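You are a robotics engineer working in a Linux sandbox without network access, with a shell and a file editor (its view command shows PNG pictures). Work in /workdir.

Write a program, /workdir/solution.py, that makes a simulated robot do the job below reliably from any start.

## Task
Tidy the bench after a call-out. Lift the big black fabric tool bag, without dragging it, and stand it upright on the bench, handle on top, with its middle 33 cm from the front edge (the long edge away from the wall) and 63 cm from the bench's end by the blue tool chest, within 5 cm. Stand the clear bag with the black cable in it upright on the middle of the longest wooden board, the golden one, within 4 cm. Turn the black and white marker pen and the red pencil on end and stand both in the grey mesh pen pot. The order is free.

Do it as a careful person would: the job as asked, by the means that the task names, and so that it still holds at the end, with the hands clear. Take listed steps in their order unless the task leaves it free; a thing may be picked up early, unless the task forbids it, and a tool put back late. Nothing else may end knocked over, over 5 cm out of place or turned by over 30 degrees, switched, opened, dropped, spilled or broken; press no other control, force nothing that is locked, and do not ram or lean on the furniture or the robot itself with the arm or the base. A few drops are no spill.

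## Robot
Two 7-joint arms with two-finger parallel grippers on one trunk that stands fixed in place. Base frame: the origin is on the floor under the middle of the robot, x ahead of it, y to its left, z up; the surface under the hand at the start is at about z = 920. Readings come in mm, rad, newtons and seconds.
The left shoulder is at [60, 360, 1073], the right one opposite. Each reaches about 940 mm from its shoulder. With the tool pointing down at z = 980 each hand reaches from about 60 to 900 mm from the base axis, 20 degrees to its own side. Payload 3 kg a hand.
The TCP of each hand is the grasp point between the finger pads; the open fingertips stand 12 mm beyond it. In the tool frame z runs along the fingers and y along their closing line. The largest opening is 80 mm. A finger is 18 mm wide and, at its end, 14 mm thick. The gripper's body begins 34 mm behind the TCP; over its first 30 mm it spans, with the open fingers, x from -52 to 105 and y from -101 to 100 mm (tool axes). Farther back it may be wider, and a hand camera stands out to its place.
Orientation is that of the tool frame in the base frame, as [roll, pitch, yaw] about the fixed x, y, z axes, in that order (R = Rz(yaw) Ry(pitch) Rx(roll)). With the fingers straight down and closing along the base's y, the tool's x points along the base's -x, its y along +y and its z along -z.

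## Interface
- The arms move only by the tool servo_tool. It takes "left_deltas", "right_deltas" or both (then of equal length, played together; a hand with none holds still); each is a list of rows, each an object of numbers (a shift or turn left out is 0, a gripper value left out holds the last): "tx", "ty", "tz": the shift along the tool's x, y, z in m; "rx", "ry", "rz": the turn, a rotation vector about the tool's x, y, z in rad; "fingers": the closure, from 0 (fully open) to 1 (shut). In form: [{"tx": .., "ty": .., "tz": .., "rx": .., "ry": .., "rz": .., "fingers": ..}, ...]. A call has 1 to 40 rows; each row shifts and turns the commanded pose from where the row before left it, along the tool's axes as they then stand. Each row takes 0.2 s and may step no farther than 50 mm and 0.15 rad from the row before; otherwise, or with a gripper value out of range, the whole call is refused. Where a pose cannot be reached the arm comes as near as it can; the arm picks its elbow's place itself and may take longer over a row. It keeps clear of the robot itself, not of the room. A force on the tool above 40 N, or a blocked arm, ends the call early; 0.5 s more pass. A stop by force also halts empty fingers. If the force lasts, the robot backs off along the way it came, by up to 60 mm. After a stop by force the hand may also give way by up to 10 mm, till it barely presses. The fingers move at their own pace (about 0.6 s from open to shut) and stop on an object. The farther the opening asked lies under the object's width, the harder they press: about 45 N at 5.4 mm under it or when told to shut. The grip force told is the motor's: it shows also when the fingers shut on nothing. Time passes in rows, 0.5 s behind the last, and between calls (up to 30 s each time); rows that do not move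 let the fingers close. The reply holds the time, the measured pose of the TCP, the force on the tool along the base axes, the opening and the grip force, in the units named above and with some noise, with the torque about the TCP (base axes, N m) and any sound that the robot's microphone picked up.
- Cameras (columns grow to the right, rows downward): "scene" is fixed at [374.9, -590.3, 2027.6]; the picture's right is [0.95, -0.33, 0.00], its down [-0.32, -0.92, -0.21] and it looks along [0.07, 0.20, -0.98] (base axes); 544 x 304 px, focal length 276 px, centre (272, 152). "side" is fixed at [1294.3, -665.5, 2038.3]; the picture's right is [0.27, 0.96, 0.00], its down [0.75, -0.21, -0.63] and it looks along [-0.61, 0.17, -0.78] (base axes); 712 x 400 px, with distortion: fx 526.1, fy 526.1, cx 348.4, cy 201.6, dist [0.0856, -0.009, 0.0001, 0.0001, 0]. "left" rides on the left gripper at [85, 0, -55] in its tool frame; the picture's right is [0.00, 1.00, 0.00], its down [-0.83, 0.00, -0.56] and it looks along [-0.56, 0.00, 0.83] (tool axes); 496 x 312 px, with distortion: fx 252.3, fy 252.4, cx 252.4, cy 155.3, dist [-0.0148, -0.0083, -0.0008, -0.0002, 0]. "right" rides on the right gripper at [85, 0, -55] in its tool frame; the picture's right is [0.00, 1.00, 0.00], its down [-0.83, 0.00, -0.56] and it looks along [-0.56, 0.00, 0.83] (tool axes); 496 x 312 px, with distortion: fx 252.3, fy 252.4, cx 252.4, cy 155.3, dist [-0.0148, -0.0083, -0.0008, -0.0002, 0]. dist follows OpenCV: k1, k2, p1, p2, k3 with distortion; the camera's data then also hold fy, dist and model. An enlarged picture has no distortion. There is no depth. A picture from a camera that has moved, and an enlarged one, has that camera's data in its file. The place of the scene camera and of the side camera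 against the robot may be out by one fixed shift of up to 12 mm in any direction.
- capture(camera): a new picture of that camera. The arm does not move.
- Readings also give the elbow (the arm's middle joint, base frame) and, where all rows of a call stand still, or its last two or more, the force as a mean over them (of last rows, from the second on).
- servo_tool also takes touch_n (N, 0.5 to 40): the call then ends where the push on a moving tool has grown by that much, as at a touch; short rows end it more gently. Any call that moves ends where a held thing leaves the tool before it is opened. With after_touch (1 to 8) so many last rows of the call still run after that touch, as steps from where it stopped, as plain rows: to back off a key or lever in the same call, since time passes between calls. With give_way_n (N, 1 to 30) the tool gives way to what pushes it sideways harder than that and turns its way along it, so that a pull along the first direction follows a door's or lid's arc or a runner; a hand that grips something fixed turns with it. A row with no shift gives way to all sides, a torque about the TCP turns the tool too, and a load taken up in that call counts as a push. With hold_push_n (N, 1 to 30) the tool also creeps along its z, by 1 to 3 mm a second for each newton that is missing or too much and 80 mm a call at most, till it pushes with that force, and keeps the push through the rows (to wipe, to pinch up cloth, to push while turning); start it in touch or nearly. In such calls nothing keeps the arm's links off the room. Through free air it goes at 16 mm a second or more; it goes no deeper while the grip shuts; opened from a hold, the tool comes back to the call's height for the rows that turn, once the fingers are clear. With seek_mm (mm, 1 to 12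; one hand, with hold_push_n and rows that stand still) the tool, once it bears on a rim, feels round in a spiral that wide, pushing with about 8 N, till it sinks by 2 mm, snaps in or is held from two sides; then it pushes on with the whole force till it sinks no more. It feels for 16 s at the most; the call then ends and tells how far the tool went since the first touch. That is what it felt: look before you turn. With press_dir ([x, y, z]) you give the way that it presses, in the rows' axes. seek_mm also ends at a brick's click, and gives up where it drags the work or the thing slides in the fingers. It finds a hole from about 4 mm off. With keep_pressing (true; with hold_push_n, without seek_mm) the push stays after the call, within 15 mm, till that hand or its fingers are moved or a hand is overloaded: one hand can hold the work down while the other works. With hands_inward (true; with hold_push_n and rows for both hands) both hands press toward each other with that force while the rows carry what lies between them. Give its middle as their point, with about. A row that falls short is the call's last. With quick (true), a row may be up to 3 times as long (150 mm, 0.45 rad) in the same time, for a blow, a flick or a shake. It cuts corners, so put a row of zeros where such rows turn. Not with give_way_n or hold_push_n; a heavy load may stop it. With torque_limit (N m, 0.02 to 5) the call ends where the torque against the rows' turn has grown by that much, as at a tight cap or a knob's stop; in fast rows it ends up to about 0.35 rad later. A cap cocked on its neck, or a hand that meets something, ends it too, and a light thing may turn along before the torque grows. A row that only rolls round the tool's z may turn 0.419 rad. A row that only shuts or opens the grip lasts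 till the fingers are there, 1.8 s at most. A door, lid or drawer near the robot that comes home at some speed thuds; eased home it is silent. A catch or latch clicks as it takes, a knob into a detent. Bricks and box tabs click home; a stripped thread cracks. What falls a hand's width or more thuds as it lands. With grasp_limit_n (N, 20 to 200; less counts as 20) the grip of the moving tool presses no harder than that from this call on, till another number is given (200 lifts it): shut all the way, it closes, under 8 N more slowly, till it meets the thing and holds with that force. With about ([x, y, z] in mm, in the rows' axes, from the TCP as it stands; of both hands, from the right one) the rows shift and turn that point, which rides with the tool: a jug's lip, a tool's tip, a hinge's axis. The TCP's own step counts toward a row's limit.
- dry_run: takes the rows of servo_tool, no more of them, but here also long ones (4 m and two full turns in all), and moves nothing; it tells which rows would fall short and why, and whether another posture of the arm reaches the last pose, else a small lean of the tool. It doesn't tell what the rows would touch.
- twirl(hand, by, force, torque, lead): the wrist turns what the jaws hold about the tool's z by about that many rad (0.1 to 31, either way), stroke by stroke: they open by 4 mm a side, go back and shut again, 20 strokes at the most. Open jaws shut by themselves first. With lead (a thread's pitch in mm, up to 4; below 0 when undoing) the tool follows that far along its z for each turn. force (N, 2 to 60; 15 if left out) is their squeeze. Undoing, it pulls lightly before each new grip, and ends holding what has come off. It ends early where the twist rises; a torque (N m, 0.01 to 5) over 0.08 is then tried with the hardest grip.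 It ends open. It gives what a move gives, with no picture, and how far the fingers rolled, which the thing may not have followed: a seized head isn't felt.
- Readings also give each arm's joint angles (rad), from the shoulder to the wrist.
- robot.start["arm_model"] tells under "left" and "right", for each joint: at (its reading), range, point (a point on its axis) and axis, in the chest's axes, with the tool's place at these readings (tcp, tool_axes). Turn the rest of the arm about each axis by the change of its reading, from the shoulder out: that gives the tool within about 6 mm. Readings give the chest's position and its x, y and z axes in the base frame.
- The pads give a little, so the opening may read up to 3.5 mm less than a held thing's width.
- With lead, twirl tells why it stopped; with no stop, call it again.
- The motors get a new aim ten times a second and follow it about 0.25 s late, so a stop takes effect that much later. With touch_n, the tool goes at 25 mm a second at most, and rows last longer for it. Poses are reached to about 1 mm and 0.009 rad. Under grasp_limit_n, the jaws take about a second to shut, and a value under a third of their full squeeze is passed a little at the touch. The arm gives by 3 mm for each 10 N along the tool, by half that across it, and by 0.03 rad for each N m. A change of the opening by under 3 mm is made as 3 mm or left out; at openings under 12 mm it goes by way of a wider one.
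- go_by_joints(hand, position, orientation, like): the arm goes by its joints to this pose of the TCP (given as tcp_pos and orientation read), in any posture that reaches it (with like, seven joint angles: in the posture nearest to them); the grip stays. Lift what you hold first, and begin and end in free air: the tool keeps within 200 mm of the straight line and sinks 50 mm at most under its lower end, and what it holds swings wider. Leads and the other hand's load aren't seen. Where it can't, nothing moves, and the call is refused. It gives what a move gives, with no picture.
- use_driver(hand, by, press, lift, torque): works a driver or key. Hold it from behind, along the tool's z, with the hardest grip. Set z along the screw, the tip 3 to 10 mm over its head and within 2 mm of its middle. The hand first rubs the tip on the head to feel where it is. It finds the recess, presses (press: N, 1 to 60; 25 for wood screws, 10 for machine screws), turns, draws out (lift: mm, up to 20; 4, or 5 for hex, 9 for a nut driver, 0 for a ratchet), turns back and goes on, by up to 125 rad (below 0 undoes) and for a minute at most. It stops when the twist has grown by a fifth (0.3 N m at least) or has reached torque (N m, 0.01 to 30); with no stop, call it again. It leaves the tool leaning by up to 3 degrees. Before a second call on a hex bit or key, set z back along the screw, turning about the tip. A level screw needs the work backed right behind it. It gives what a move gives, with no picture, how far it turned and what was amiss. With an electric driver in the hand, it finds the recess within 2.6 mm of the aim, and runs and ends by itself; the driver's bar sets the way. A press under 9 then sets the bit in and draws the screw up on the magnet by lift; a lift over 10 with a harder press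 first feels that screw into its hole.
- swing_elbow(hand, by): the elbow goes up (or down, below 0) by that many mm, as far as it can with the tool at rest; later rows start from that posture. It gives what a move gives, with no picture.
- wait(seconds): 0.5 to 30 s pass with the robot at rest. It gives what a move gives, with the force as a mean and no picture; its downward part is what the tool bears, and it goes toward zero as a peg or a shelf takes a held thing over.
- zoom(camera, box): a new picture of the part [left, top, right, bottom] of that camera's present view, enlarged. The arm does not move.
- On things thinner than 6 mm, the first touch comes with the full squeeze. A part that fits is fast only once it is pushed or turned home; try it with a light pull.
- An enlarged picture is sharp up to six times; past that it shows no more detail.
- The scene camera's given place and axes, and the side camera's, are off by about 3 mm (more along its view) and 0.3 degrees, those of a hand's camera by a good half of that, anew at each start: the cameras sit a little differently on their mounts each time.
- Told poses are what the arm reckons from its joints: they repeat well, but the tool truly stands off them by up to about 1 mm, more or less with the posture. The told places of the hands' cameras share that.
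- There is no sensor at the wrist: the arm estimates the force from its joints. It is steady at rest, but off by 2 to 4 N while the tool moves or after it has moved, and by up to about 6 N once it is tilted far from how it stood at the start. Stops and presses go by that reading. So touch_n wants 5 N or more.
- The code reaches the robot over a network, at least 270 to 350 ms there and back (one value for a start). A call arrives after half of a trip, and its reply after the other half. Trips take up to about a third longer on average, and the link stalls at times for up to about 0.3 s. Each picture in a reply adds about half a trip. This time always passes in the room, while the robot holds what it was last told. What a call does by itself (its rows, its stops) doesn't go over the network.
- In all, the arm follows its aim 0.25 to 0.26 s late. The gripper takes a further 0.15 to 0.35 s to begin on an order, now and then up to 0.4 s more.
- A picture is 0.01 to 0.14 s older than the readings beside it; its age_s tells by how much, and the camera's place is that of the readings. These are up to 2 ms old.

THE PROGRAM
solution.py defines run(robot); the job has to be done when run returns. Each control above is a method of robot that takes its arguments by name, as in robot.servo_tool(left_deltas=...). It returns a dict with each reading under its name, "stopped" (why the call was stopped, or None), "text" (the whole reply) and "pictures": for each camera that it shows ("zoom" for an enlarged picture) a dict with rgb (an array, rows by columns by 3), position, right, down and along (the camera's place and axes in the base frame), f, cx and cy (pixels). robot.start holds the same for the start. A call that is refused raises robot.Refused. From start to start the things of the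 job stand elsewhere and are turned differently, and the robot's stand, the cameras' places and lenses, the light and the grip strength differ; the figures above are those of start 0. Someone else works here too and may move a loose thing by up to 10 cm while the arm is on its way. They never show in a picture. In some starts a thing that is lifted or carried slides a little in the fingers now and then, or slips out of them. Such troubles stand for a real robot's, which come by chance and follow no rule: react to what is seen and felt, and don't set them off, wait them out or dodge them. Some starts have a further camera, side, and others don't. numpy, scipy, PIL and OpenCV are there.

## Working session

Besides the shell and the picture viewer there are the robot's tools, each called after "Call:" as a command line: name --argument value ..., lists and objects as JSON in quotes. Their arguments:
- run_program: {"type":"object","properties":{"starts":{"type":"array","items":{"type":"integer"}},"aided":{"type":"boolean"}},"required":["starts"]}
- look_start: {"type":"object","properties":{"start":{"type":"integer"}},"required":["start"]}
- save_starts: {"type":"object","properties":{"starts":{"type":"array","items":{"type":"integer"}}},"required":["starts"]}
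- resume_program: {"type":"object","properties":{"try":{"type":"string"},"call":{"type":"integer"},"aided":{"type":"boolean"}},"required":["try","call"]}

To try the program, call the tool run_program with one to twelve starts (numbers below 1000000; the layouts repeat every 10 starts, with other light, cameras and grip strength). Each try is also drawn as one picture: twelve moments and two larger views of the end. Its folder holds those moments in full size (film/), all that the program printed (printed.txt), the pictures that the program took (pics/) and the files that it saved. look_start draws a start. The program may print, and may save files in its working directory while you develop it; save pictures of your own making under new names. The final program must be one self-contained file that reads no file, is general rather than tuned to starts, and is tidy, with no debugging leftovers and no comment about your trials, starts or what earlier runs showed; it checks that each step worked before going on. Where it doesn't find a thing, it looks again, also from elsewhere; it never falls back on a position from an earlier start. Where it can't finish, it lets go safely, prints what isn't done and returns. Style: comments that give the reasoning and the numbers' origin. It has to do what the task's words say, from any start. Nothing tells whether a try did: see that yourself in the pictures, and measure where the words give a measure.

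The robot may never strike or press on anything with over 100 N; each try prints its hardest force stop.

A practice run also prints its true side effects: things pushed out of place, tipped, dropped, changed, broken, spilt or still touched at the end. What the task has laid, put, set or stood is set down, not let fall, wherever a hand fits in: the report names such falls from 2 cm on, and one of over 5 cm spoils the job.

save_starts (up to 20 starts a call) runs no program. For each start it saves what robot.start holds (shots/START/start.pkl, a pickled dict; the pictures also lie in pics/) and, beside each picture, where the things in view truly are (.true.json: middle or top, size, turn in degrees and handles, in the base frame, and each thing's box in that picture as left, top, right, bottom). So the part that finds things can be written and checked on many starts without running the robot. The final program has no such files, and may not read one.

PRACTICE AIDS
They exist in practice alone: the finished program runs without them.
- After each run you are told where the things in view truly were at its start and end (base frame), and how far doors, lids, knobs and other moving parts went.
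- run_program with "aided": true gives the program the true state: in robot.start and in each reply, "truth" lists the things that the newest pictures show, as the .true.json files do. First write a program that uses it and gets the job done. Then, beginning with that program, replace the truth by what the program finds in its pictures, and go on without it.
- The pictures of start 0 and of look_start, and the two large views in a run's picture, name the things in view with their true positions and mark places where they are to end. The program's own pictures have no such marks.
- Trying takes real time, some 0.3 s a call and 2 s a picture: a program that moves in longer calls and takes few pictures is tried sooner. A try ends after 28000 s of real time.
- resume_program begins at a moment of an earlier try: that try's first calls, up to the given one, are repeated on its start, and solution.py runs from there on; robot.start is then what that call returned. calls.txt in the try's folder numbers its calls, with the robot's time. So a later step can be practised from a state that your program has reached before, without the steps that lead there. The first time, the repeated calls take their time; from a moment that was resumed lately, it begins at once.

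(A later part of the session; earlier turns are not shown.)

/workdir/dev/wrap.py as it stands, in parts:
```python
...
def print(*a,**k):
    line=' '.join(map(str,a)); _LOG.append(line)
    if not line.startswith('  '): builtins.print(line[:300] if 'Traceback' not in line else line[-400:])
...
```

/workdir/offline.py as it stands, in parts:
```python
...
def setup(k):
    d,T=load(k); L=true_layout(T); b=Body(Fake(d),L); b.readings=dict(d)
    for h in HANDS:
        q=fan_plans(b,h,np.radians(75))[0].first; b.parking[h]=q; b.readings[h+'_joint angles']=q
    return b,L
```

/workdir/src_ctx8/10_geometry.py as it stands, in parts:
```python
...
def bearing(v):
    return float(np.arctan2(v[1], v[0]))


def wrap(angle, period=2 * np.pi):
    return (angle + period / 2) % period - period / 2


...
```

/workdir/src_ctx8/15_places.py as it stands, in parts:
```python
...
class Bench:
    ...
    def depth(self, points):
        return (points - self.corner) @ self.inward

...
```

```bash
cd /workdir; cat src/40_pictures.py src/45_finding.py
```

```text
class View:
    """A picture with its camera, turned into maps of the colours that tell the things from the bench.

    The maps are logarithms of ratios, so a step in them does not depend on exposure or colour cast.
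    What is hidden or outside the picture reads NaN.
    """

    def __init__(self, picture, opening=None):
        self.position = np.array(picture["position"], float)
        self.axes = np.array([picture[name] for name in ("right", "down", "along")], float)
        self.focus = np.array([picture["f"], picture.get("fy", picture["f"])], float)
        self.centre = np.array([picture["cx"], picture["cy"]], float) - 0.5
        self.distortion = (0, 0) if picture.get("dist") is None else picture["dist"]
        self.on_hand = opening is not None
        red, green, blue = cv2.split(cv2.GaussianBlur(np.asarray(picture["rgb"], np.float32), (0, 0), 0.7))
        # Wood is much redder than blue; black, grey and white things and the floor are not.
        wood = np.maximum(red - 0.7 * blue, 0)
        grey = -np.log(wood / max(np.percentile(wood, 92), 40) + 0.25)
        # The 15 added to each channel drowns the grain in dark parts.
        red, green, blue = (np.log(channel + 15) for channel in (red, green, blue))
        # Film and mesh take the yellow out of the wood behind them, even where that is overexposed.
        gold = 2 * green - red - blue
        self.maps = dict(grey=grey, gold=gold, veil=grey - 2 * gold, red=red - green - gold, white=blue, black=-green)
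        self.hidden = np.zeros_like(red)
        if self.on_hand:
            # The fingers reach up to 0.28 focal lengths under the middle; their pads are 105 mm away.
            rows, columns = np.indices(red.shape)
            self.hidden[(rows > self.centre[1] + 0.28 * self.focus[1])
                        & (np.abs(columns - self.centre[0]) > (opening / 2 - 4) / 105 * self.focus[0])] = np.nan

    def project(self, points):
        """The pixels of points (..., 3), and their depths."""
        local = (np.asarray(points, float) - self.position) @ self.axes.T
        depth = np.maximum(local[..., 2], 20.0)
        ray = local[..., :2] / depth[..., None]
        square = np.minimum((ray ** 2).sum(-1, keepdims=True), 2.0)
        ray = ray * (1 + self.distortion[0] * square + self.distortion[1] * square ** 2)
        return (ray * self.focus + self.centre).astype(np.float32), depth

    def read(self, colour, pixels):
        """A map's values at pixels (rows, columns, 2)."""
        pixels = pixels.astype(np.float32)
        return cv2.remap(self.maps[colour], pixels, None, cv2.INTER_LINEAR) + cv2.remap(
            self.hidden, pixels, None, cv2.INTER_LINEAR, borderValue=np.nan)

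    def without(self, point_sets):
        """This view with all that is behind the convex hulls of these sets of points hidden."""
        view = copy(self)
        view.hidden = self.hidden.copy()
        for points in point_sets:
            pixels, depth = self.project(points)
            if np.any(depth > 20):
                cv2.fillConvexPoly(view.hidden, cv2.convexHull(pixels[depth > 20].round().astype(np.int32)), np.nan)
        return view


def outline(pixels, count):
    """Evenly spaced points on the convex hulls of sets of pixels (sets, pixels, 2), and the outward normals."""
    sets = np.arange(len(pixels))[:, None]
    ways = heading(np.linspace(0, 2 * np.pi, 41))[:, :2].astype(np.float32)
    corners = pixels[sets, np.argmax(ways @ np.swapaxes(pixels, 1, 2), 2)]
    sides = np.diff(corners, axis=1)
    lengths = np.linalg.norm(sides, axis=2) + 1e-4
    ends = np.cumsum(lengths, 1)
    runs = ends[:, -1:] * ((np.arange(count, dtype=np.float32) + 0.5) / count)
    side = (runs[:, :, None] > ends[:, None, :-1]).sum(2)
    tangents = sides[sets, side] / lengths[sets, side, None]
    points = corners[sets, side + 1] - tangents * (ends[sets, side] - runs)[..., None]
    return points, tangents[..., ::-1] * np.float32([1, -1])


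@dataclass
class Part:
    """A convex piece of a thing, which stands out from what is round it by a step in a colour map."""
    corners: np.ndarray
    colour: str
    step: float             # a step of this size counts as clear
    depth: float = 12.0     # it may be probed this far in from its outline
    evenness: float = 0.0   # how much it counts against a fit that only one side of the outline shows


def agreement(parts, frames, views, band, count=48):
    """How much of the parts' outlines the views show, -1 to 1, for a thing at each of these frames.

    The colours are compared up to band mm to each side of an outline: a wide band finds a thing
    from afar, a narrow one places it exactly. What no view sees counts neither for nor against.
    """
    total, seen = np.zeros((2, len(frames)))
    for part in parts:
        corners = carried(frames, part.corners)
        for view in views:
            pixels, depths = view.project(corners)
            inside = (np.abs(pixels - view.centre) < view.centre).all(2).any(1) & (depths.min(1) > 20)
            if not inside.any():
                continue
            points, normals = outline(pixels[inside], count)
            scale = (view.focus[0] / depths[inside].mean(1))[:, None, None]     # pixels to the mm
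            inward, outward = (normals * np.maximum(reach * scale, 1.5) for reach in (min(band, part.depth), band))
            steps = sum(view.read(part.colour, points - share * inward)
                        - view.read(part.colour, points + share * outward) for share in (0.35, 1.0)) / 2
            known, shown = np.isfinite(steps), np.nan_to_num(np.tanh(steps / part.step))
            # The edge of some bigger thing fits one side only; so what is not shown all round is taken off.
            uneven = known * (shown - shown.sum(1, keepdims=True) / np.maximum(known.sum(1, keepdims=True), 1))
            one_sided = np.linalg.norm((uneven[..., None] * normals).sum(1), axis=1)
            weight = np.minimum(scale[:, 0, 0], 1.0) / (count * len(parts))
            total[inside] += weight * (shown.sum(1) - part.evenness * one_sided)
            seen[inside] += weight * known.sum(1)
    return total / (seen + 0.2)
def rod(start, end, radius):
    """The corners of a piece of a pen that lies along x."""
    around = np.linspace(0, 2 * np.pi, 8, endpoint=False)
    return np.array([(x, radius * np.cos(a), radius + radius * np.sin(a)) for x in (start, end) for a in around])


def disc(radius, height):
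    return radius * heading(np.linspace(0, 2 * np.pi, 24, endpoint=False)) + height * UP


@dataclass
class Look:
    """What a thing looks like."""
    parts: list
    size: tuple         # half its length and half its width
    period: float       # it looks the same again after this turn; 0 if it is round
    enough: float       # the least agreement in close views that counts as seeing it
    close: tuple        # how it is best looked at: from how many sides, at what tilt (degrees), from how far
    stance: tuple = (0.0, 0.0, 0.0)
    leans: tuple = ()   # the pitches and rolls that it has with one side of its base on a board

    @property
    def corners(self):
        return np.vstack([part.corners for part in self.parts])

    @property
    def slender(self):
        return self.size[0] > 2 * self.size[1]


# The corners of the three crumpled shapes were fitted to their outlines in pictures from all sides.
BAG_CORNERS = np.array([
    (-131, -127, 20), (-142, 126, 51), (139, -117, 51), (139, 128, 54), (-107, -100, 134), (-28, 120, 128),
    (110, 99, 131), (116, -73, 148), (-87, 16, 196), (-64, -50, 191), (27, -60, 194), (-43, 62, 240), (42, 61, 240)])
FILM_CORNERS = np.array([
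    (47, 22, -4), (-47, -8, 20), (-37, -22, 25), (-36, 32, 2), (15, -30, 14), (31, -39, 57), (-20, -39, 85),
    (-44, 35, 124), (35, 41, 148), (-36, -32, 155), (24, -36, 166), (48, -5, 160), (-51, 19, 200), (-42, -3, 195),
    (-3, 38, 181), (47, 19, 199)])
COIL_CORNERS = np.array([
    (-20, 18, 26), (-27, 12, 44), (-24, -20, 40), (17, -19, 47), (23, 19, 30), (-31, -11, 130), (-24, -21, 139),
    (-21, 19, 139), (23, -20, 139), (24, 21, 142), (28, 7, 131), (-19, 0, 163), (-2, 17, 167), (4, -17, 165),
    (17, 9, 163)])
BOARD_CORNERS = np.array(list(product((-1, 1), (-1, 1), (0, 1)))) * (*BOARD_HALF, BOARD_HEIGHT)
# Each least agreement is about two thirds of what the thing's own outline gives, and well above that of clutter.
LOOKS = {
    "bag": Look([Part(BAG_CORNERS, "grey", 0.6, 30)], (110, 100), 2 * np.pi, 0.24, (3, 45, 430),
                BAG_STANCE, ((0.08, 0), (-0.08, 0), (0, 0.09), (0, -0.09))),
    "pouch": Look([Part(COIL_CORNERS, "grey", 0.4), Part(FILM_CORNERS, "veil", 0.4)],
                  (40, 30), 2 * np.pi, 0.31, (3, 38, 330), POUCH_STANCE, ((0.25, 0), (-0.25, 0))),
    "pot": Look([Part(np.vstack([disc(40, 2), disc(41.5, 97)]), "veil", 0.25, 12, 0.5)],
                (40, 40), 0.0, 0.35, (2, 25, 350)),
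    "board": Look([Part(BOARD_CORNERS, "gold", 0.1, 30)], BOARD_HALF, np.pi, 0.4, (2, 25, 480)),
    "marker": Look([Part(rod(-68, 68, 8.3), "veil", 0.5, 8, 0.7), Part(rod(-60, 20, 8.3), "white", 0.3, 8, 0.7),
                    Part(rod(20, 68, 8.3), "black", 0.6, 8, 0.7)], (68, 8), 2 * np.pi, 0.36, (1, 20, 390)),
    "pencil": Look([Part(rod(-68, 68, 3.8), "red", 0.5, 3.5, 1.0)], (68, 4), np.pi, 0.38, (1, 20, 390)),
}
ENOUGH_IN_POT = {"marker": 0.19, "pencil": 0.25}    # less is asked there, for the mesh hides half of a pen


def climb(score, start, scales, step, finest):
    """The peak of score(rows, step) near start, on ever finer grids of step times scales; and its height."""
    around = np.array(list(product(*[(0, -scale, scale) if scale else (0,) for scale in scales])))
    best = np.array(start, float)
    while True:
        for _ in range(6):
            scores = score(best + step * around, step)
            best += step * around[np.argmax(scores)]
            if np.argmax(scores) == 0:
                break
        if step <= finest:
            return best, float(scores.max())
        step /= 2


def fitted(parts, views, frames_of, start, scales, step, finest=0.7):
    """The row of numbers near start whose frame fits the views best, and its agreement."""
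    def score(rows, step):
        return agreement(parts, frames_of(rows), views, max(1.6 * step, 4.0), 48 if step > 2 else 96)

    return climb(score, start, scales, step, finest)


def refined(look, place, views, step, finest=0.7, tilting=False):
    """The place near this one that fits the views best."""
    turn = bool(look.period) / max(look.size[0], 40)
    tips = np.any(look.leans, axis=0) / look.stance[2] if tilting else (0, 0)
    row, score = fitted(look.parts, views, lambda rows: frames_at(rows, place.foot[2], look.stance),
                        place.row, (1, 1, turn, *tips), step, finest)
    return Place(np.append(row[:2], place.foot[2]), row[2], tuple(row[3:]), look.stance, score)


def grid(half, grain):
    """Level points, grain apart, out to half[0] along x and half[1] along y."""
    x, y = np.meshgrid(*(np.arange(-int(size / grain), int(size / grain) + 1) * grain for size in half))
    return np.stack([x, y, np.zeros_like(x)], -1)


def standing_out(view, part, spots, window):
    """How far the part's colour at a grid of spots is above its mean over a window of them, -1 to 1."""
    values = view.read(part.colour, view.project(spots)[0])
    known = np.isfinite(values).astype(np.float32)
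    mean = cv2.blur(np.nan_to_num(values), (window, window)) / (cv2.blur(known, (window, window)) + 1e-6)
    return np.tanh((values - mean) / (2 * part.step))


def flat_fits(look, views, spots, yaws, grain):
    """How well a flat thing fits at each yaw and spot: the views are laid together at its height and filtered."""
    offsets = grid([np.hypot(*look.size) + 4 * grain] * 2, grain)
    fits = np.full((len(yaws), *spots.shape[:2]), np.inf, np.float32)
    for part in look.parts:
        middle, half = (part.corners.max(0) + part.corners.min(0)) / 2, np.ptp(part.corners, axis=0) / 2
        window = int(6 * half[1] / grain) + 5       # three times its width
        layers = np.array([standing_out(view, part, spots + middle[2] * UP, window) for view in views])
        mosaic = (np.nansum(layers, 0) / (np.isfinite(layers).sum(0) + 0.5)).astype(np.float32)
        for fit, yaw in zip(fits, yaws):
            outside = (np.abs(offsets @ upright(np.zeros(3), yaw)[:3, :3] - middle) - half)[..., :2].max(-1)
            patch, border = outside <= 0, (outside > grain) & (outside < 4 * grain)
            kernel = (patch / patch.sum() - border / border.sum()).astype(np.float32)
            np.minimum(fit, cv2.filter2D(mosaic, -1, kernel), out=fit)
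    return fits


def guesses(look, views, area):
    """The ten likeliest places on a grid over the area, which is a block."""
    length, width = look.size
    grain = max(width / 6, 3.0) if look.slender else width / 3
    spots = carried(upright(area.middle, area.yaw), grid(np.add(area.half, length * look.slender), grain))
    if look.slender:
        yaws = np.arange(0, look.period, max(width / length / 2, 0.08))
        fits = flat_fits(look, views, spots, yaws, grain)
    else:
        yaws = np.radians([0, 60, 120] if look.period else [0])
        feet = spots.reshape(-1, 3)
        frames = [shifted(np.tile(upright(np.zeros(3), area.yaw + yaw), (len(feet), 1, 1)), feet) for yaw in yaws]
        fits = np.reshape([agreement(look.parts, each, views, 1.3 * grain, 24) for each in frames],
                          (len(yaws), *spots.shape[:2]))
    strength, found = np.where(area.distance(spots) <= 0, fits.max(0), 0), []
    while len(found) < 10 and strength.max() > 0.02:
        peak = np.unravel_index(np.argmax(strength), strength.shape)
        found.append(Place(spots[peak], area.yaw + yaws[np.argmax(fits[:, peak[0], peak[1]])]))
        strength[np.linalg.norm(spots - spots[peak], axis=-1) < max(length, 45)] = 0
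    return found


def best_turn(look, place, views):
    """The best fit near this place, whichever way the thing may be turned."""
    step = float(np.clip(look.size[1] / 4, 4, 16))
    turns = np.arange(0, look.period or 0.1, np.pi if look.slender else np.pi / 6)
    rough = [refined(look, Place(place.foot, place.yaw + turn), views, step, step / 2) for turn in turns]
    return by_score(refined(look, each, views, step / 2) for each in by_score(rough)[:4])[0]


def by_score(places):
    return sorted(places, key=lambda place: -place.score)


def search(look, views, area):
    """The three best fits in the area, best first."""
    # The fixed cameras may be 15 mm out: good for guessing, but not for placing.
    close = [view for view in views if view.on_hand]
    step, distinct = float(np.clip(look.size[1] / 3, 6, 24)), []
    for place in by_score(refined(look, guess, close, step, step / 2) for guess in guesses(look, views, area)):
        if area.distance(place.foot) < 20 and all(gap(place.foot, better.foot) > 25 for better in distinct):
            distinct.append(place)
    return by_score(best_turn(look, place, close) for place in distinct[:3])


def upright_or_leaning(look, place, views):
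    """A thing's upright place; or, if that fits clearly better, one where it leans, half on some edge."""
    rough = [refined(look, replace(place, yaw=place.yaw + turn, tilt=lean), views, 12, 6)
             for turn, lean in product(np.radians(np.arange(0, 360, 30)), look.leans)]
    best = by_score(refined(look, each, views, 5, tilting=True) for each in by_score(rough)[:4])[0]
    likely = 0.4 < np.linalg.norm(best.tilt) / np.max(look.leans) < 2
    return best if likely and best.score > place.score + 0.04 else place


def pen_in_pot(name, pot, views):
    """The foot and the top of the pen as it stands in the pot, if it does; and the agreement."""
    length, radius = PENS[name]
    room = POT_RADIUS - radius
    parts = [part for part in LOOKS[name].parts if part.colour != "veil"]      # the mesh is as grey as a pen

    def ends(rows):
        """Rows give where the pen's axis meets the pot's floor and where it passes the rim."""
        low, high = (np.column_stack([offset * room / np.maximum(np.linalg.norm(offset, axis=1, keepdims=True), room),
                                      np.full(len(rows), height)]) + pot.foot
                     for offset, height in ((rows[:, :2], POT_FLOOR), (rows[:, 2:], POT_HEIGHT)))
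        return low, low + length * unit(high - low)

    def fit(way_up):
        def frames_of(rows):
            low, top = ends(rows)
            x = way_up * unit(top - low)
            y = unit(np.cross(x, [1, 0, 0]))
            frames = np.tile(np.eye(4), (len(rows), 1, 1))
            frames[:, :3] = np.stack([x, y, np.cross(x, y), (low + top) / 2 - radius * np.cross(x, y)], -1)
            return frames

        spots = [spot[:2] for spot in grid((room, room), room / 4).reshape(-1, 3) if np.linalg.norm(spot) < 1.1 * room]
        rows = np.array([np.concatenate(pair) for pair in product(spots[::2], spots)])
        likely = rows[np.argsort(-agreement(parts, frames_of(rows), views, 8.0, 32))[:4]]
        return [fitted(parts, views, frames_of, row, (1, 1, 1, 1), 4, 1) for row in likely]

    row, score = max(fit(1) + fit(-1), key=lambda found: found[1])
    return tuple(end[0] for end in ends(row[None])), score


def edge_agreement(views, starts, runs, outward, band):
    """How much of an edge of the bench the views show, for lines from starts (number, 3) along runs.

    Only a camera above the bench sees the top's own edge; from outside, the frame below it shows.
    """
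    points = starts[:, None] + np.linspace(0, 1, 50)[:, None] * runs[:, None]
    total, seen = np.zeros((2, len(points)))
    for view in views:
        steps = sum(side * view.read("grey", view.project(points + side * share * band * outward[:, None])[0])
                    for side, share in product((1, -1), (0.35, 1.0))) / 2
        weight = (((view.position - starts) * outward).sum(1) < 20) * view.focus[0] / view.project(points)[1].T
        total += np.nansum(weight * np.tanh(steps / 0.5).T, 0)
        seen += (weight * np.isfinite(steps).T).sum(0)
    return total / (seen + 5)


def front_edge(views, bag):
    """The bench as far as its front edge tells, with the corner put abreast of the bag; and the agreement.

    The front edge is the straight step from wood to floor that runs between the bag and the robot.
    """
    def benches(rows):
        inward = heading(rows[:, 0])
        return bag - rows[:, 1:] * inward, inward, np.cross(inward, UP)

    def score(rows, step):
        abreast, inward, along = benches(rows)
        between_them = (abreast * inward).sum(1) > 50
        return between_them * edge_agreement(views, abreast - 400 * along, 800 * along, -inward, 2 * step + 2)

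    rows = np.array(list(product(bearing(bag) + np.radians(np.arange(-90, 90, 2)), np.arange(80.0, 600, 10))))
    best, height = climb(score, rows[np.argmax(score(rows, 7))], (1 / 400, 1), 6, 1)
    return Bench(*(each[0] for each in benches(best[None]))), height


def bench_end(views, bench):
    """The bench with its corner at the free end, on the left, where the tool chest stands; and the agreement."""
    def score(rows, step):
        corners, inward = np.column_stack([rows[:, :2], np.full(len(rows), BENCH_Z)]), heading(rows[:, 2])
        along = np.cross(inward, UP)
        # Clutter hides the end's back part, so only its front third is used.
        return (edge_agreement(views, corners + 10 * inward, 320 * inward, -along, 2 * step + 3)
                + edge_agreement(views, corners + 10 * along, 1200 * along, -inward, 2 * step + 3))

    corners = bench.corner - np.arange(-100, 1500, 8)[:, None] * bench.along
    inward, along = (np.tile(way, (len(corners), 1)) for way in (bench.inward, bench.along))
    ends = edge_agreement(views, corners + 10 * inward, 320 * inward, -along, 14)
    (x, y, yaw), _ = climb(score, [*corners[np.argmax(ends), :2], bearing(bench.inward)], (1, 1, 1 / 700), 4, 0.5)
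    return Bench(np.array([x, y, BENCH_Z]), heading(yaw), heading(yaw - np.pi / 2)), float(ends.max())
```

```bash
cd /workdir; cat offline.py; cat dev/hooks.py; cat dev/wrap.py; cat dev/x12.py; cat dev/mk12.sh; cat slips.py; ls runs | tail -40
```

```text
import pickle,time,glob,sys
from geo import load,benchframe
exec(''.join(open(f).read()+'\n\n' for f in sorted(glob.glob('/workdir/src/*.py'))))
NAMES={'packed tool bag':'bag','bagged cable':'pouch','oak sign board':'board','pen pot':'pot','marker pen':'marker','pencil':'pencil'}
class Fake:
    class Refused(Exception): pass
    def __init__(s,d): s.start=dict(d)
def true_layout(T):
    L=Layout(); c,ex,ey=benchframe(T)
    L.bench=Bench(np.append(c-485*ex+630*ey,920.),np.append(ex,0),-np.append(ey,0))
    for k,n in NAMES.items(): L.places[n]=Place(np.array(T[k]['centre'][:2]+[920.]),np.radians(T[k]['yaw']))
    return L
def setup(k):
    d,T=load(k); L=true_layout(T); b=Body(Fake(d),L); b.readings=dict(d)
    for h in HANDS:
        q=fan_plans(b,h,np.radians(75))[0].first; b.parking[h]=q; b.readings[h+'_joint angles']=q
    return b,L
def _err(job_robot,name,place):
    t=job_robot.T.get(name)
    if t is None or place is None: return 'none'
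    look=LOOKS[name]; e=np.linalg.inv(upright(np.array(t['centre'][:2]+[920.]),np.radians(t['yaw'])))@np.append(place.foot,1)
    return f"{e[0]:.0f},{e[1]:.0f},{np.degrees(wrap(place.yaw-np.radians(t['yaw']),look.period)) if look.period else 0:.0f}° s{place.score:.2f}"
def _hook(cls,meth,after=None,tag=None):
    old=getattr(cls,meth)
    def new(self,*a,**k):
        spy=self.body.robot
        if tag: spy.tag=tag(*a)
        r=old(self,*a,**k)
        if after: after(self,spy,r,*a)
        return r
    setattr(cls,meth,new)
_last={}
_search=search
def search(look,views,area):
    r=_search(look,views,area); _last['r']=r; return r
def _ex(self,spy,r,name,guess,*a):
    f=self.layout.places[name] if r else (_last['r'] or [None])[0]
    print(f"  c{spy.n} examine {name} guess[{_err(spy,name,guess)}] -> {'ok' if r else 'NO'} [{_err(spy,name,f)}] n={len(r or [])}")
_hook(Eyes,'examine',_ex,lambda n,*a:'examine '+n)
_hook(Eyes,'glance',lambda s,spy,r,h,n:print(f"  c{spy.n} glance {n} [{_err(spy,n,r)}]"),lambda h,n:'glance '+n)
_hook(Eyes,'survey',lambda s,spy,r:print(f"  c{spy.n} survey"),lambda:'survey')
_hook(Eyes,'sweep',lambda s,spy,r:print(f"  c{spy.n} sweep"),lambda:'sweep')
def _fb(self,spy,r):
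    b=spy.T.get('bench wing top')
    if b: 
        g=np.array(b['top'])-155*heading(np.radians(b['yaw']+90)); print(f"  c{spy.n} bench goal error {gap(self.layout.bench.point(330,630),g):.0f}")
_hook(Eyes,'find_bench',_fb)
_pip=pen_in_pot
def pen_in_pot(name,pot,views):
    r=_pip(name,pot,views); t=_SPY[0].T.get(name)
    print(f"  pen_in_pot {name} s{r[1]:.2f}", t and f"err {np.round((r[0][0]+r[0][1])/2-t['centre'])} true off {gap(t['centre'],pot.foot):.0f}"); return r
_hook(Job,'take',lambda s,spy,r,h,n,*a:print(f"  c{spy.n} take {n} {h} w={r} F={s.body.readings[h+'_gripper_force']}"))
_begin=Job.begin
def _b(self,name,planner):
    p=_begin(self,name,planner); print(f"  c{self.body.robot.n} begin {name} {p.hand} {np.round(np.degrees(np.arcsin(p.detail[1][0,2])))*np.sign(p.detail[1][0,0]) if name in PENS and p.detail else ''} merit {p.merit:.2f} t={self.body.readings['t']:.0f}"); return p
Job.begin=_b
_reaches=Body.reaches
def _r(self,hand,frames):
    r=_reaches(self,hand,frames)
    if not r: print(f"  c{self.robot.n} dry run: NO", self.robot.text[:200])
    return r
Body.reaches=_r
import pickle, time, traceback, builtins
_LOG=[]
def print(*a,**k):
    line=' '.join(map(str,a)); _LOG.append(line)
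    if not line.startswith('  '): builtins.print(line[:300] if 'Traceback' not in line else line[-400:])
_NAMES={'packed tool bag':'bag','bagged cable':'pouch','oak sign board':'board','pen pot':'pot','marker pen':'marker','pencil':'pencil'}
class Spy:
    """Dev only: logs truth changes and picture metadata."""
    def __init__(s, robot):
        s.r=robot; s.start=robot.start; s.Refused=robot.Refused; s.T={}; s.n=0; s.tag='start'; s.pics=[]; s.rd=robot.start; s.calls=[]; s.last={}; s.touch=False; s.rel={}
        s.note(robot.start,'start')
    def note(s, rep, what):
        t=rep.get('truth') or []; t=t['things'] if isinstance(t,dict) else t
        for k in t: s.T[_NAMES.get(k['name'],k['name'])]=k
        if 'left_tcp_pos' in rep: s.rd=rep
        for n,k in s.T.items():
            if 'centre' not in k or n=='pine offcut': continue
            v=np.array(k['centre']); o=s.last.get(n)
            if o is not None and (np.linalg.norm(v-o[0])>4 or abs(k.get('tilt',0)-o[2])>4):
                d=min(np.linalg.norm(np.array(s.rd[h+'_tcp_pos'])-v) for h in HANDS)
                held=any(s.rd[h+'_gripper_force']>5 and s.rd[h+'_width']>2 and np.linalg.norm(np.array(s.rd[h+'_tcp_pos'])-v)<160 for h in HANDS)
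                if not held and not (n=='bag' and d<140): print(f"  ~ call {s.n} {what}: {n} moved {np.round(v-o[0])} to {k['centre']} yaw {o[1]}->{k.get('yaw')} tilt {k.get('tilt')} hand dist {d:.0f} t={s.rd['t']}")
            for h in HANDS:
                tcp=np.array(s.rd[h+'_tcp_pos'])
                if 'left_tcp_pos' in rep and n in ('pouch','marker','pencil'):
                    if s.rd[h+'_gripper_force']>5 and s.rd[h+'_width']>2 and np.linalg.norm(tcp-v)<130 and n==('pouch' if s.rd[h+'_width']>40 else 'marker' if s.rd[h+'_width']>12 else 'pencil'):
                        rel=Rotation.from_euler('xyz',s.rd[h+'_orientation']).inv().apply(v-tcp); o2=s.rel.get((h,n))
                        if o2 is not None and np.linalg.norm(rel-o2)>3.5: print(f"  ~ call {s.n} {n} in hand {o2.round()} -> {rel.round()} w {s.rd[h+'_width']}")
                        if o2 is None or np.linalg.norm(rel-o2)>3.5: s.rel[h,n]=rel
                    else: s.rel.pop((h,n),None)
            s.last[n]=(v,k.get('yaw'),k.get('tilt',0))
        rd={k:v for k,v in s.rd.items() if k not in('pictures','truth','text','arm_model')}
        s.calls.append((s.n,what,rep.get('stopped'),rd,dict(s.T)))
        for c,p in (rep.get('pictures') or {}).items():
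            s.pics.append(dict(call=s.n,camera=c,tag=s.tag,meta={k:v for k,v in p.items() if k!='rgb'},png=cv2.imencode('.png',p['rgb'])[1],truth=dict(s.T),readings=rd))
        if rep.get('stopped') and not s.touch: print(f"  ! call {s.n} {what} stopped: {rep['stopped'][:110]}")
        elif rep.get('stopped') and 'held' in rep['stopped']: print(f"  ! call {s.n} {what} stopped: {rep['stopped'][:110]}")
        txt=s.text=rep.get('text','')
        for w in ('thud','sound','click','heard'):
            if w in txt.lower() and what!='start': print(f"  ! call {s.n} text:",[l for l in txt.split('\n') if w in l.lower()]); break
    def __getattr__(s, name):
        f=getattr(s.r,name)
        def g(**kw):
            s.touch='touch_n' in kw
            try: rep=f(**kw)
            except s.Refused as e: print('  ! refused',name,e,kw if name=='go_by_joints' else ''); raise
            if name=='go_by_joints' and np.abs(np.array(rep[kw['hand']+'_joint angles'])-kw['like']).max()>0.45: print('  ! posture differs',np.round(kw['like'],2),rep[kw['hand']+'_joint angles'])
            s.n+=1; s.note(rep,name+(' '+kw['camera'] if 'camera' in kw else '')); return rep
        return g
_SPY=[]
_run=run
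def run(robot):
    spy=Spy(robot); _SPY.append(spy); t0=time.time()
    try: _run(spy)
    except Exception: print(traceback.format_exc())
    finally:
        pickle.dump(dict(pics=spy.pics,calls=spy.calls,start={k:v for k,v in robot.start.items() if k not in('pictures',)}),open('log.pkl','wb'))
        T=spy.T; open('full.txt','w').write('\n'.join(_LOG)+'\n')
        if 'bench wing top' in T:
            b=T['bench wing top']; ex=heading(np.radians(b['yaw']+90)); g=np.array(b['top'])-155*ex
            print('END bag off',round(gap(T['bag']['centre'],g)),'tilt',T['bag']['tilt'],'| pouch off',round(gap(T['pouch']['centre'],T['board']['centre'])),'tilt',T['pouch']['tilt'],T['pouch']['foot_top_z'],
                  *[f"| {n} off {gap(T[n]['centre'],T['pot']['centre']):.0f} tilt {T[n]['tilt']} z {T[n]['foot_top_z']}" for n in PENS],'| calls',spy.n,'pics',len(spy.pics),'t',spy.rd['t'],'real',round(time.time()-t0))
def experiment(robot):
    job=Job(robot); L,body=job.layout,job.body; rng=np.random.default_rng()
    globals()['print']=lambda *a:_LOG.append(' '.join(map(str,a)))
    for c in robot.start['pictures']: robot.capture(camera=c)
    for hand in HANDS: body.parking[hand]=fan_plans(body,hand,np.radians(75))[0].first
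    for hand in sorted(HANDS, key=lambda hand: -abs(body.frame(hand)[1, 3])): body.park(hand)
    for c in robot.start['pictures']: robot.capture(camera=c)
    def true(n):
        t=robot.T[n]; return Place(np.array(t['centre'][:2]+[920.]),np.radians(t['yaw']))
    b=robot.T['bench wing top']; ex=heading(np.radians(b['yaw']+90)); al=np.cross(ex,UP)
    L.bench=Bench(np.array(b['top'])-485*ex-630*al,ex,al)
    for n in LOOKS: L.places[n]=true(n)
    home=true('pouch'); opts=[]
    for side,turn,a in product((1,-1),(.3,-.3),np.radians(np.arange(0,360,45))):
        g=pouch_grasp(np.radians(LEAN),side); goal=Place(home.foot+70*heading(a),home.yaw+turn)
        if swept_room([home.frame,goal.frame],box_points(POUCH_HALF,[0]),L.blocks(without=['pouch'])[1:])<5 or L.bench.depth(goal.foot)>410: continue
        opts.append((0,pouch_path(home,goal,g,(home.foot+goal.foot)/2)[0][1:],(g,goal)))
    plan=body.begin(lambda:best_of_hands(body,lambda h:opts,L.blocks(without=['pouch'],floor=120),80.))
    if plan is None: builtins.print('no plan'); return
    h,(grasp,goal)=plan.hand,plan.detail; robot.capture(camera=h)
    A,B=(shifted(p.frame@grasp,28*UP) for p in (home,goal)); out=[]
    for k in range(COUNT):
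        sq=SQ[k%len(SQ)] if isinstance(SQ,tuple) else SQ
        p=true('pouch'); p.foot[:2]+=rng.normal(0,1.5,2); hold=p.frame@grasp; near=shifted(hold,-50*hold[:3,2]); j=0
        try:
            body.glide(h,[near],step=15); body.glide(h,[hold],step=8)
            w=job.take(h,'pouch',58,78,opening=53.5,force=20)
            if sq<3: body.grip(h,w+3.5)
            w2=body.grip(h,w-sq); F=body.readings[h+'_gripper_force']
            body.glide(h,[shifted(hold,28*UP)],step=10)
            for j in range(1,5):
                body.glide(h,[B,A],step=8,turn=0.05)
                if w2-body.opening(h)>2.5: raise Trouble('slide')
            res=''
        except Trouble as tr:
            t=robot.T['pouch']; e=(np.linalg.inv(body.frame(h)@np.linalg.inv(grasp))@np.append(t['centre'],1))[:2]
            res=f"{'slide' if 'slide' in str(tr) else 'SLIP' if 'slipped' in str(tr) else str(tr)[-25:]} j{j} t{t['tilt']} e{e[0]:.0f},{e[1]:.0f} F{F:.0f}"
        with suppress(Trouble):
            if body.holding:
                f=body.frame(h); body.feel(h,[shifted(f,(hold[2,3]-6-f[2,3])*UP)],step=3,touch_n=5)
        f=body.frame(h); body.holding=None; body.grip(h,80); body.feel(h,[shifted(f,-55*f[:3,2])],step=10)
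        t=robot.T['pouch']['tilt']
        out.append(f"[q{sq} {res} >t{t}]" if res else '.')
        if t>3: break
    builtins.print(' '.join(out))
(echo "$1"; cat dev/x12.py) > dev/_x.py; python exp.py dev/_x.py spy; sed -i "s/if 'bench wing top' in T:/if 0:/" solution.py
"""slips.py glob : takes, slips, slides, mover"""
import glob,sys,re
for r in sorted(glob.glob('runs/'+sys.argv[1]+'/full.txt')):
    out=[]
    for l in open(r):
        m=re.search(r'take (\w+).*F=([\d.]+)',l)
        if m: out.append(m[1]+('('+m[2][:2]+')' if m[1]=='bag' else '')); continue
        if 'left the tool' in l and '! call' in l: out.append('SLIP'+re.search(r'call (\d+)',l)[1])
        elif 'in hand' in l: out.append('slide')
        elif 'no longer' in l: out.append('MOVED-'+l.split()[2])
        elif 'dry run' in l: out.append('dry')
        elif '~ call' in l and 'pouch moved' in l: out.append('t'+re.search(r'tilt (\d+)',l)[1])
        elif l.startswith('Trouble') and 'slipped' not in l: out.append('['+l[9:40].strip()+']')
    print(r[5:-9],' '.join(out)[:330])
021_start40
021_start41
021_start42
021_start46
021_start49
021_start5
021_start8
022_start46
023_start46
024_start46
025_start46
026_start46
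027_start46
028_start46
029_start46
030_start0
031_start50
031_start51
031_start52
031_start53
031_start54
031_start55
031_start56
031_start57
031_start58
031_start59
032_start57
032_start60
032_start61
032_start62
032_start64
032_start65
032_start66
032_start68
033_start46
033_start53
033_start57
033_start59
033_start60
033_start65
```

```bash
cd /workdir; cat runs/032_start61/full.txt | cut -c1-220 | tail -70; cat t34.py; ls runs/032_start61 runs/032_start61/film
```

```text
  c15 survey
  c19 bench goal error 1
  c27 examine bag guess[3,1,-0° s0.43] -> ok [3,0,-1° s0.40] n=3
  c38 examine pouch guess[1,-1,-5° s0.48] -> ok [2,-0,-0° s0.50] n=3
  c42 examine pot guess[0,-0,0° s0.88] -> ok [0,1,0° s0.86] n=2
  c47 examine board guess[-0,1,-0° s0.67] -> ok [-1,0,-0° s0.63] n=2
  c49 examine marker guess[-1,2,0° s0.54] -> ok [-1,1,-0° s0.56] n=1
  c51 examine pencil guess[6,-1,-0° s0.69] -> ok [4,1,0° s0.70] n=1
  c54 begin bag left  merit 0.98 t=158
  c56 glance bag [-1,-2,1° s0.36]
  c59 take bag's handle left w=11.6 F=28.8
  ~ call 61 servo_tool: bag moved [ 45.  -4. -47.] to [546.0, 344.0, 1042.0] yaw -94.0->-94.0 tilt 0 hand dist 177 t=174.6
Trouble: mimic drop: tilt 0
  c74 examine bag guess[2,-50,0° s0.40] -> ok [2,0,0° s0.39] n=3
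  c77 begin bag left  merit 0.98 t=204
  c79 glance bag [0,0,-2° s0.40]
  c82 take bag's handle left w=11.3 F=28.3
  c114 examine bag guess[2,3,-0° s1.00] -> ok [1,1,1° s0.40] n=3
  c118 begin pouch left  merit 0.73 t=300
  c119 glance pouch [-0,0,-1° s0.53]
  c121 glance pouch [-1,0,-1° s0.53]
  c123 take pouch left w=72.9 F=17.9
  c129 glance board [1,4,1° s0.48]
  c138 examine board guess[-1,0,-0° s0.63] -> ok [-1,1,-0° s0.61] n=2
  c147 examine pouch guess[1,-1,-0° s1.00] -> ok [2,-0,1° s0.48] n=3
  c167 begin pencil right 22.0 merit 0.43 t=408
  c169 glance pencil [6,2,-1° s0.74]
  ~ call 170 servo_tool: pencil moved [49. 41.  0.] to [350.0, 459.0, 924.0] yaw 72.0->71.0 tilt 0 hand dist 121 t=416.3
  c171 glance pencil [6,0,-1° s0.66]
Trouble: the pencil is no longer where it was seen
  c181 examine pot guess[0,1,0° s0.86] -> ok [-0,-1,0° s0.85] n=2
  c186 examine pencil guess[-49,35,-0° s0.74] -> ok [6,-2,0° s0.72] n=1
Trouble: no way to handle the pencil was found
  c205 begin marker right 35.0 merit 0.98 t=482
  c207 glance marker [-4,2,-0° s0.66]
  c209 glance marker [-4,2,0° s0.65]
  c211 take marker right w=19.2 F=27.9
  ~ call 212 marker in hand [31. -1. 30.] -> [28. -1. 32.] w 18.9
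  c215 begin marker right  merit 0.99 t=512
  c216 glance pot [-3,-0,0° s0.72]
  c219 glance pot [0,1,0° s0.60]
  ~ call 222 servo_tool: marker moved [13.  0. -2.] to [460.0, 101.0, 990.0] yaw 20.0->8.0 tilt 71 hand dist 48 t=529.3
  c231 examine pot guess[-3,-0,0° s0.72] -> ok [-3,1,0° s0.79] n=2
  pen_in_pot marker s0.59 err [-6.  0. -1.] true off 20
  c240 examine bag guess[1,1,1° s0.40] -> ok [0,-2,0° s0.39] n=3
  c245 examine board guess[-1,1,-0° s0.61] -> ok [-1,-0,-0° s0.60] n=2
  c255 examine pouch guess[2,-0,1° s0.48] -> ok [2,-0,1° s0.48] n=3
  c259 examine pot guess[-3,1,0° s0.79] -> ok [-0,1,0° s0.85] n=2
  pen_in_pot marker s0.29 err [-16.   3.  -6.] true off 17
  c261 examine pencil guess[6,-2,0° s0.72] -> ok [5,1,1° s0.50] n=1
Trouble: no way to handle the pencil was found
  c269 examine bag guess[0,-2,0° s0.39] -> ok [2,1,1° s0.39] n=3
  c274 examine board guess[-1,-0,-0° s0.60] -> ok [-1,1,0° s0.61] n=2
  c283 examine pouch guess[2,-0,1° s0.48] -> ok [2,-1,-0° s0.56] n=3
  c287 examine pot guess[-0,1,0° s0.85] -> ok [1,1,0° s0.85] n=2
  pen_in_pot marker s0.28 err [-2.  3. -1.] true off 16
  c289 examine pencil guess[5,1,1° s0.50] -> ok [4,1,0° s0.50] n=1
Trouble: no way to handle the pencil was found
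  c297 examine bag guess[2,1,1° s0.39] -> ok [0,1,1° s0.39] n=3
  c302 examine board guess[-1,1,0° s0.61] -> ok [-1,1,-0° s0.61] n=2
  c311 examine pouch guess[2,-1,-0° s0.56] -> ok [2,-1,0° s0.55] n=3
  c316 examine pot guess[1,1,0° s0.85] -> ok [0,1,0° s0.85] n=2
  pen_in_pot marker s0.27 err [-2.  2. -2.] true off 17
  c318 examine pencil guess[4,1,0° s0.50] -> ok [5,1,0° s0.52] n=1
undone ['pencil']
"""random layouts, plan level: t34.py first last"""
from offline import *
cache={}
def outline_of(L,n):
    bl=L.blocks_of(n,L.places[n])[0]
    if n=='pot': return bl.middle+40*heading(np.linspace(0,6.28,16))+2*UP
    return carried(upright(bl.middle,bl.yaw),box_points(bl.half,[2]))
def layout(seed):
    k=seed%10
    if k not in cache: cache[k]=setup(k)
    b,L0=cache[k]; rng=np.random.default_rng(seed); L=Layout(); L.bench=B=L0.bench; y0=bearing(B.inward); b.layout=L; b.tried=[]
    U=rng.uniform
    gens=dict(board=lambda:Place(B.point(555,940),y0+np.pi/2) if seed%3 else Place(B.point(U(470,600),U(900,1060)),y0+np.pi/2+rng.choice([0,0,np.pi/2])+U(-.2,.2)),
      bag=lambda:Place(B.point(U(250,335),U(740,860)),y0+rng.choice([1,1,-1,-1,0,2])*np.pi/2+U(-.08,.08)),
      pouch=lambda:Place(B.point(U(200,390),U(1010,1230)),U(0,6.3)),pot=lambda:Place(B.point(U(40,320),U(950,1230))),
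      marker=lambda:Place(B.point(U(38,175),U(940,1235)),U(0,6.3)),pencil=lambda:Place(B.point(U(30,130),U(600,980)),U(0,6.3)))
    for _ in range(100):
        L.places={}
        for n,g in gens.items():
            for _ in range(60):
                L.places[n]=g(); pts=outline_of(L,n)
                if clearance(pts,0.,L.blocks(without=[n])[2:])>(25 if n in PENS else 15) and B.depth(pts).min()>-5: break
            else: break
        else: return b,L
def best(P): return max(best_merit(P),-9)
def sim(b,L):
    out={}; left=['bag','pouch','marker','pencil']
    job=Job.__new__(Job); job.body,job.layout,job.unsure=b,L,set()
    for least in (0.3,-8,-8):
        for n in job.order():
            P=bag_plans(b,L) if n=='bag' else pouch_plans(b,L) if n=='pouch' else pen_plans(b,L,n)
            if n in PENS and least<0 and best(P)<0:
                t=time.time(); S=pen_shift_plans(b,L,n); print('   shift',n,round(best(P),2),'->',round(best(S),2),S and S[0].hand,f'{time.time()-t:.0f}s')
                if best(S)>best(P): L.places[n]=S[0].detail[2]; P=pen_plans(b,L,n)
            out[n]=best(P)
            if out[n]<least: continue
            if n=='bag': L.places[n]=P[0].detail
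            elif n=='pouch': L.places[n]=Place(L.places['board'].foot+18*UP,0.)
            else:
                del L.places[n]; a=heading(np.random.default_rng(1).uniform(0,6.3)); low=L.places['pot'].foot+5*UP-28*a; L.potted[n]=(low,low+PENS[n][0]*unit(93*UP+58*a))
        if not job.undone(): break
    return out
if __name__=='__main__':
  for seed in (range(int(sys.argv[2]),int(sys.argv[3])) if sys.argv[1]=='r' else map(int,sys.argv[1:])):
    b,L=layout(seed); t=time.time(); o=sim(b,L)
    print(seed,' '.join(f"{n} {o[n]:5.2f}" for n in ('bag','pouch','marker','pencil')),'FAIL' if min(o.values())<-5 else '',f'{time.time()-t:.0f}s',flush=True)
runs/032_start61:
calls.txt
film
film.png
full.txt
log.pkl
pics
printed.txt
solution.py

runs/032_start61/film:
00_0s.png
01_18s.png
02_48s.png
03_96s.png
04_157s.png
05_202s.png
06_252s.png
07_330s.png
08_416s.png
09_520s.png
10_651s.png
11_803s.png
```

View /workdir/runs/032_start61/film/11_803s.png

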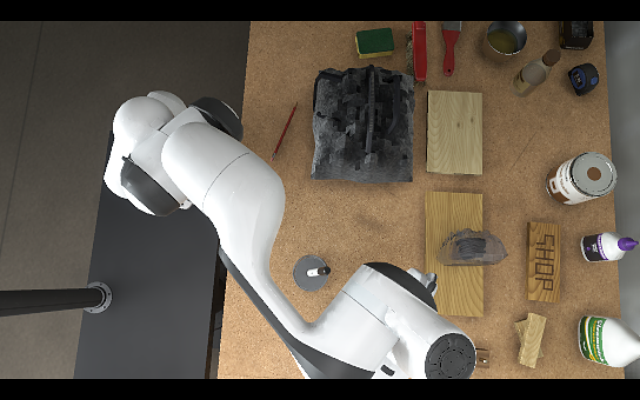

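```bash
cd /workdir; cat > t48.py <<'E'
from offline import *
for k in range(10):
    b,L=setup(k); B=L.bench
    def bc(p): return f"({B.depth(p):4.0f},{(p-B.corner)@B.along:5.0f})"
    print(k,'Lsh',bc(b.arms['left'].shoulder),'Rsh',bc(b.arms['right'].shoulder),' '.join(f"{n}{bc(p.foot)}{np.degrees(wrap(p.yaw-bearing(B.inward))):4.0f}" for n,p in L.places.items()))
E
OMP_NUM_THREADS=1 python t48.py
```

```text
0 Lsh (-125,  100) Rsh (-125,  820) bag( 281,  775) -93 pouch( 349, 1058) -64 board( 555,  940) -90 pot( 308, 1225) -49 marker(  64, 1184)  84 pencil(  82,  957) -64
1 Lsh (-175,  750) Rsh (-175, 1470) bag( 261,  762) -93 pouch( 386, 1039)-178 board( 555,  940) -90 pot( 208, 1012)  -4 marker( 170, 1175) -10 pencil(  66,  692)  72
2 Lsh (-138,  598) Rsh (-647, 1107) bag( 257,  810) -90 pouch( 220, 1025)-127 board( 555,  940) -90 pot( 167, 1190)  61 marker(  59, 1060)-106 pencil(  52,  882)-127
3 Lsh (-275,  950) Rsh (-275, 1670) bag( 298,  803) 179 pouch( 365, 1016) 179 board( 555,  940) -90 pot( 168, 1117) -90 marker(  44, 1184)-143 pencil(  30,  870)  67
4 Lsh (-275,  750) Rsh (-275, 1470) bag( 291,  799) -86 pouch( 214, 1220)  -3 board( 471, 1055)  -6 pot( 121, 1043)-107 marker(  51, 1177) -78 pencil(  55,  872)-124
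5 Lsh (-225,  500) Rsh (-225, 1220) bag( 256,  810) -90 pouch( 346, 1168)   2 board( 555,  940) -90 pot( 241, 1029) 142 marker(  73,  944)  67 pencil(  86,  618) 179
6 Lsh (-175,  650) Rsh (-175, 1370) bag( 267,  854) -94 pouch( 362, 1119)-104 board( 599,  910) -84 pot( 123, 1113) 146 marker(  48, 1229) -22 pencil(  72,  821)  70
7 Lsh (-125,  200) Rsh (-125,  920) bag( 328,  850) -86 pouch( 385, 1144)-161 board( 555,  940) -90 pot(  39, 1119) 155 marker(  49, 1215)   7 pencil( 123,  974)-121
8 Lsh (-275,  550) Rsh (-275, 1270) bag( 312,  748) -94 pouch( 260, 1224)-129 board( 555,  940) -90 pot( 248,  967)  43 marker(  71, 1073) 166 pencil(  55,  603)-129
9 Lsh (-175,  550) Rsh (-175, 1270) bag( 273,  783)  87 pouch( 372, 1192) 119 board( 543,  950)-101 pot( 179, 1058) 116 marker(  40, 1164) 134 pencil(  41,  916) -58
```

```bash
cd /workdir; grep -h -E "~ call.*(pencil|marker|pot|board) moved \[.*\]" runs/0[12]*/full.txt runs/03[12]*/full.txt | grep -E " 0\.\] to .* tilt 0" | cut -c1-170 | head -60; ls runs/0[123]*/full.txt | wc -l
```

```text
  ~ call 158 servo_tool: pencil moved [ 14. -93.   0.] to [281.0, -590.0, 924.0] yaw -64.0->-65.0 tilt 0 hand dist 60 t=354.1
  ~ call 140 servo_tool: marker moved [-4. -2.  0.] to [375.0, 125.0, 929.0] yaw -143.0->-141.0 tilt 0 hand dist 84 t=356.6
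  ~ call 149 servo_tool: marker moved [ 22. -89.   0.] to [408.0, -156.0, 929.0] yaw -78.0->-77.0 tilt 0 hand dist 62 t=374.6
  ~ call 151 servo_tool: marker moved [ 16. -82.   0.] to [299.0, -301.0, 929.0] yaw -22.0->-20.0 tilt 0 hand dist 84 t=401.9
  ~ call 310 servo_tool: pencil moved [0. 0. 0.] to [429.0, -474.0, 924.0] yaw -120.0->-120.0 tilt 0 hand dist 14 t=720.1
  ~ call 206 servo_tool: pencil moved [ 42. -72.   0.] to [318.0, -78.0, 924.0] yaw -58.0->-58.0 tilt 0 hand dist 148 t=517.1
  ~ call 205 servo_tool: pencil moved [19. 68.  0.] to [409.0, 375.0, 924.0] yaw -129.0->-128.0 tilt 0 hand dist 139 t=466.1
  ~ call 206 capture right: pencil moved [ 7. 25.  0.] to [416.0, 400.0, 924.0] yaw -128.0->-129.0 tilt 0 hand dist 164 t=466.1
  ~ call 146 servo_tool: marker moved [ 59. -64.   0.] to [445.0, -131.0, 929.0] yaw -78.0->-76.0 tilt 0 hand dist 63 t=401.6
  ~ call 64 servo_tool: board moved [ 5. -1.  0.] to [745.0, -381.0, 929.0] yaw -90.0->-90.0 tilt 0 hand dist 371 t=211.6
  ~ call 175 servo_tool: marker moved [ 49. -59.   0.] to [324.0, -313.0, 929.0] yaw 134.0->135.0 tilt 0 hand dist 54 t=461.4
  ~ call 170 servo_tool: pencil moved [49. 41.  0.] to [350.0, 459.0, 924.0] yaw 72.0->71.0 tilt 0 hand dist 121 t=416.3
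  ~ call 182 servo_tool: pencil moved [17. 64.  0.] to [411.0, 358.0, 924.0] yaw -82.0->-84.0 tilt 0 hand dist 135 t=426.7
82
```

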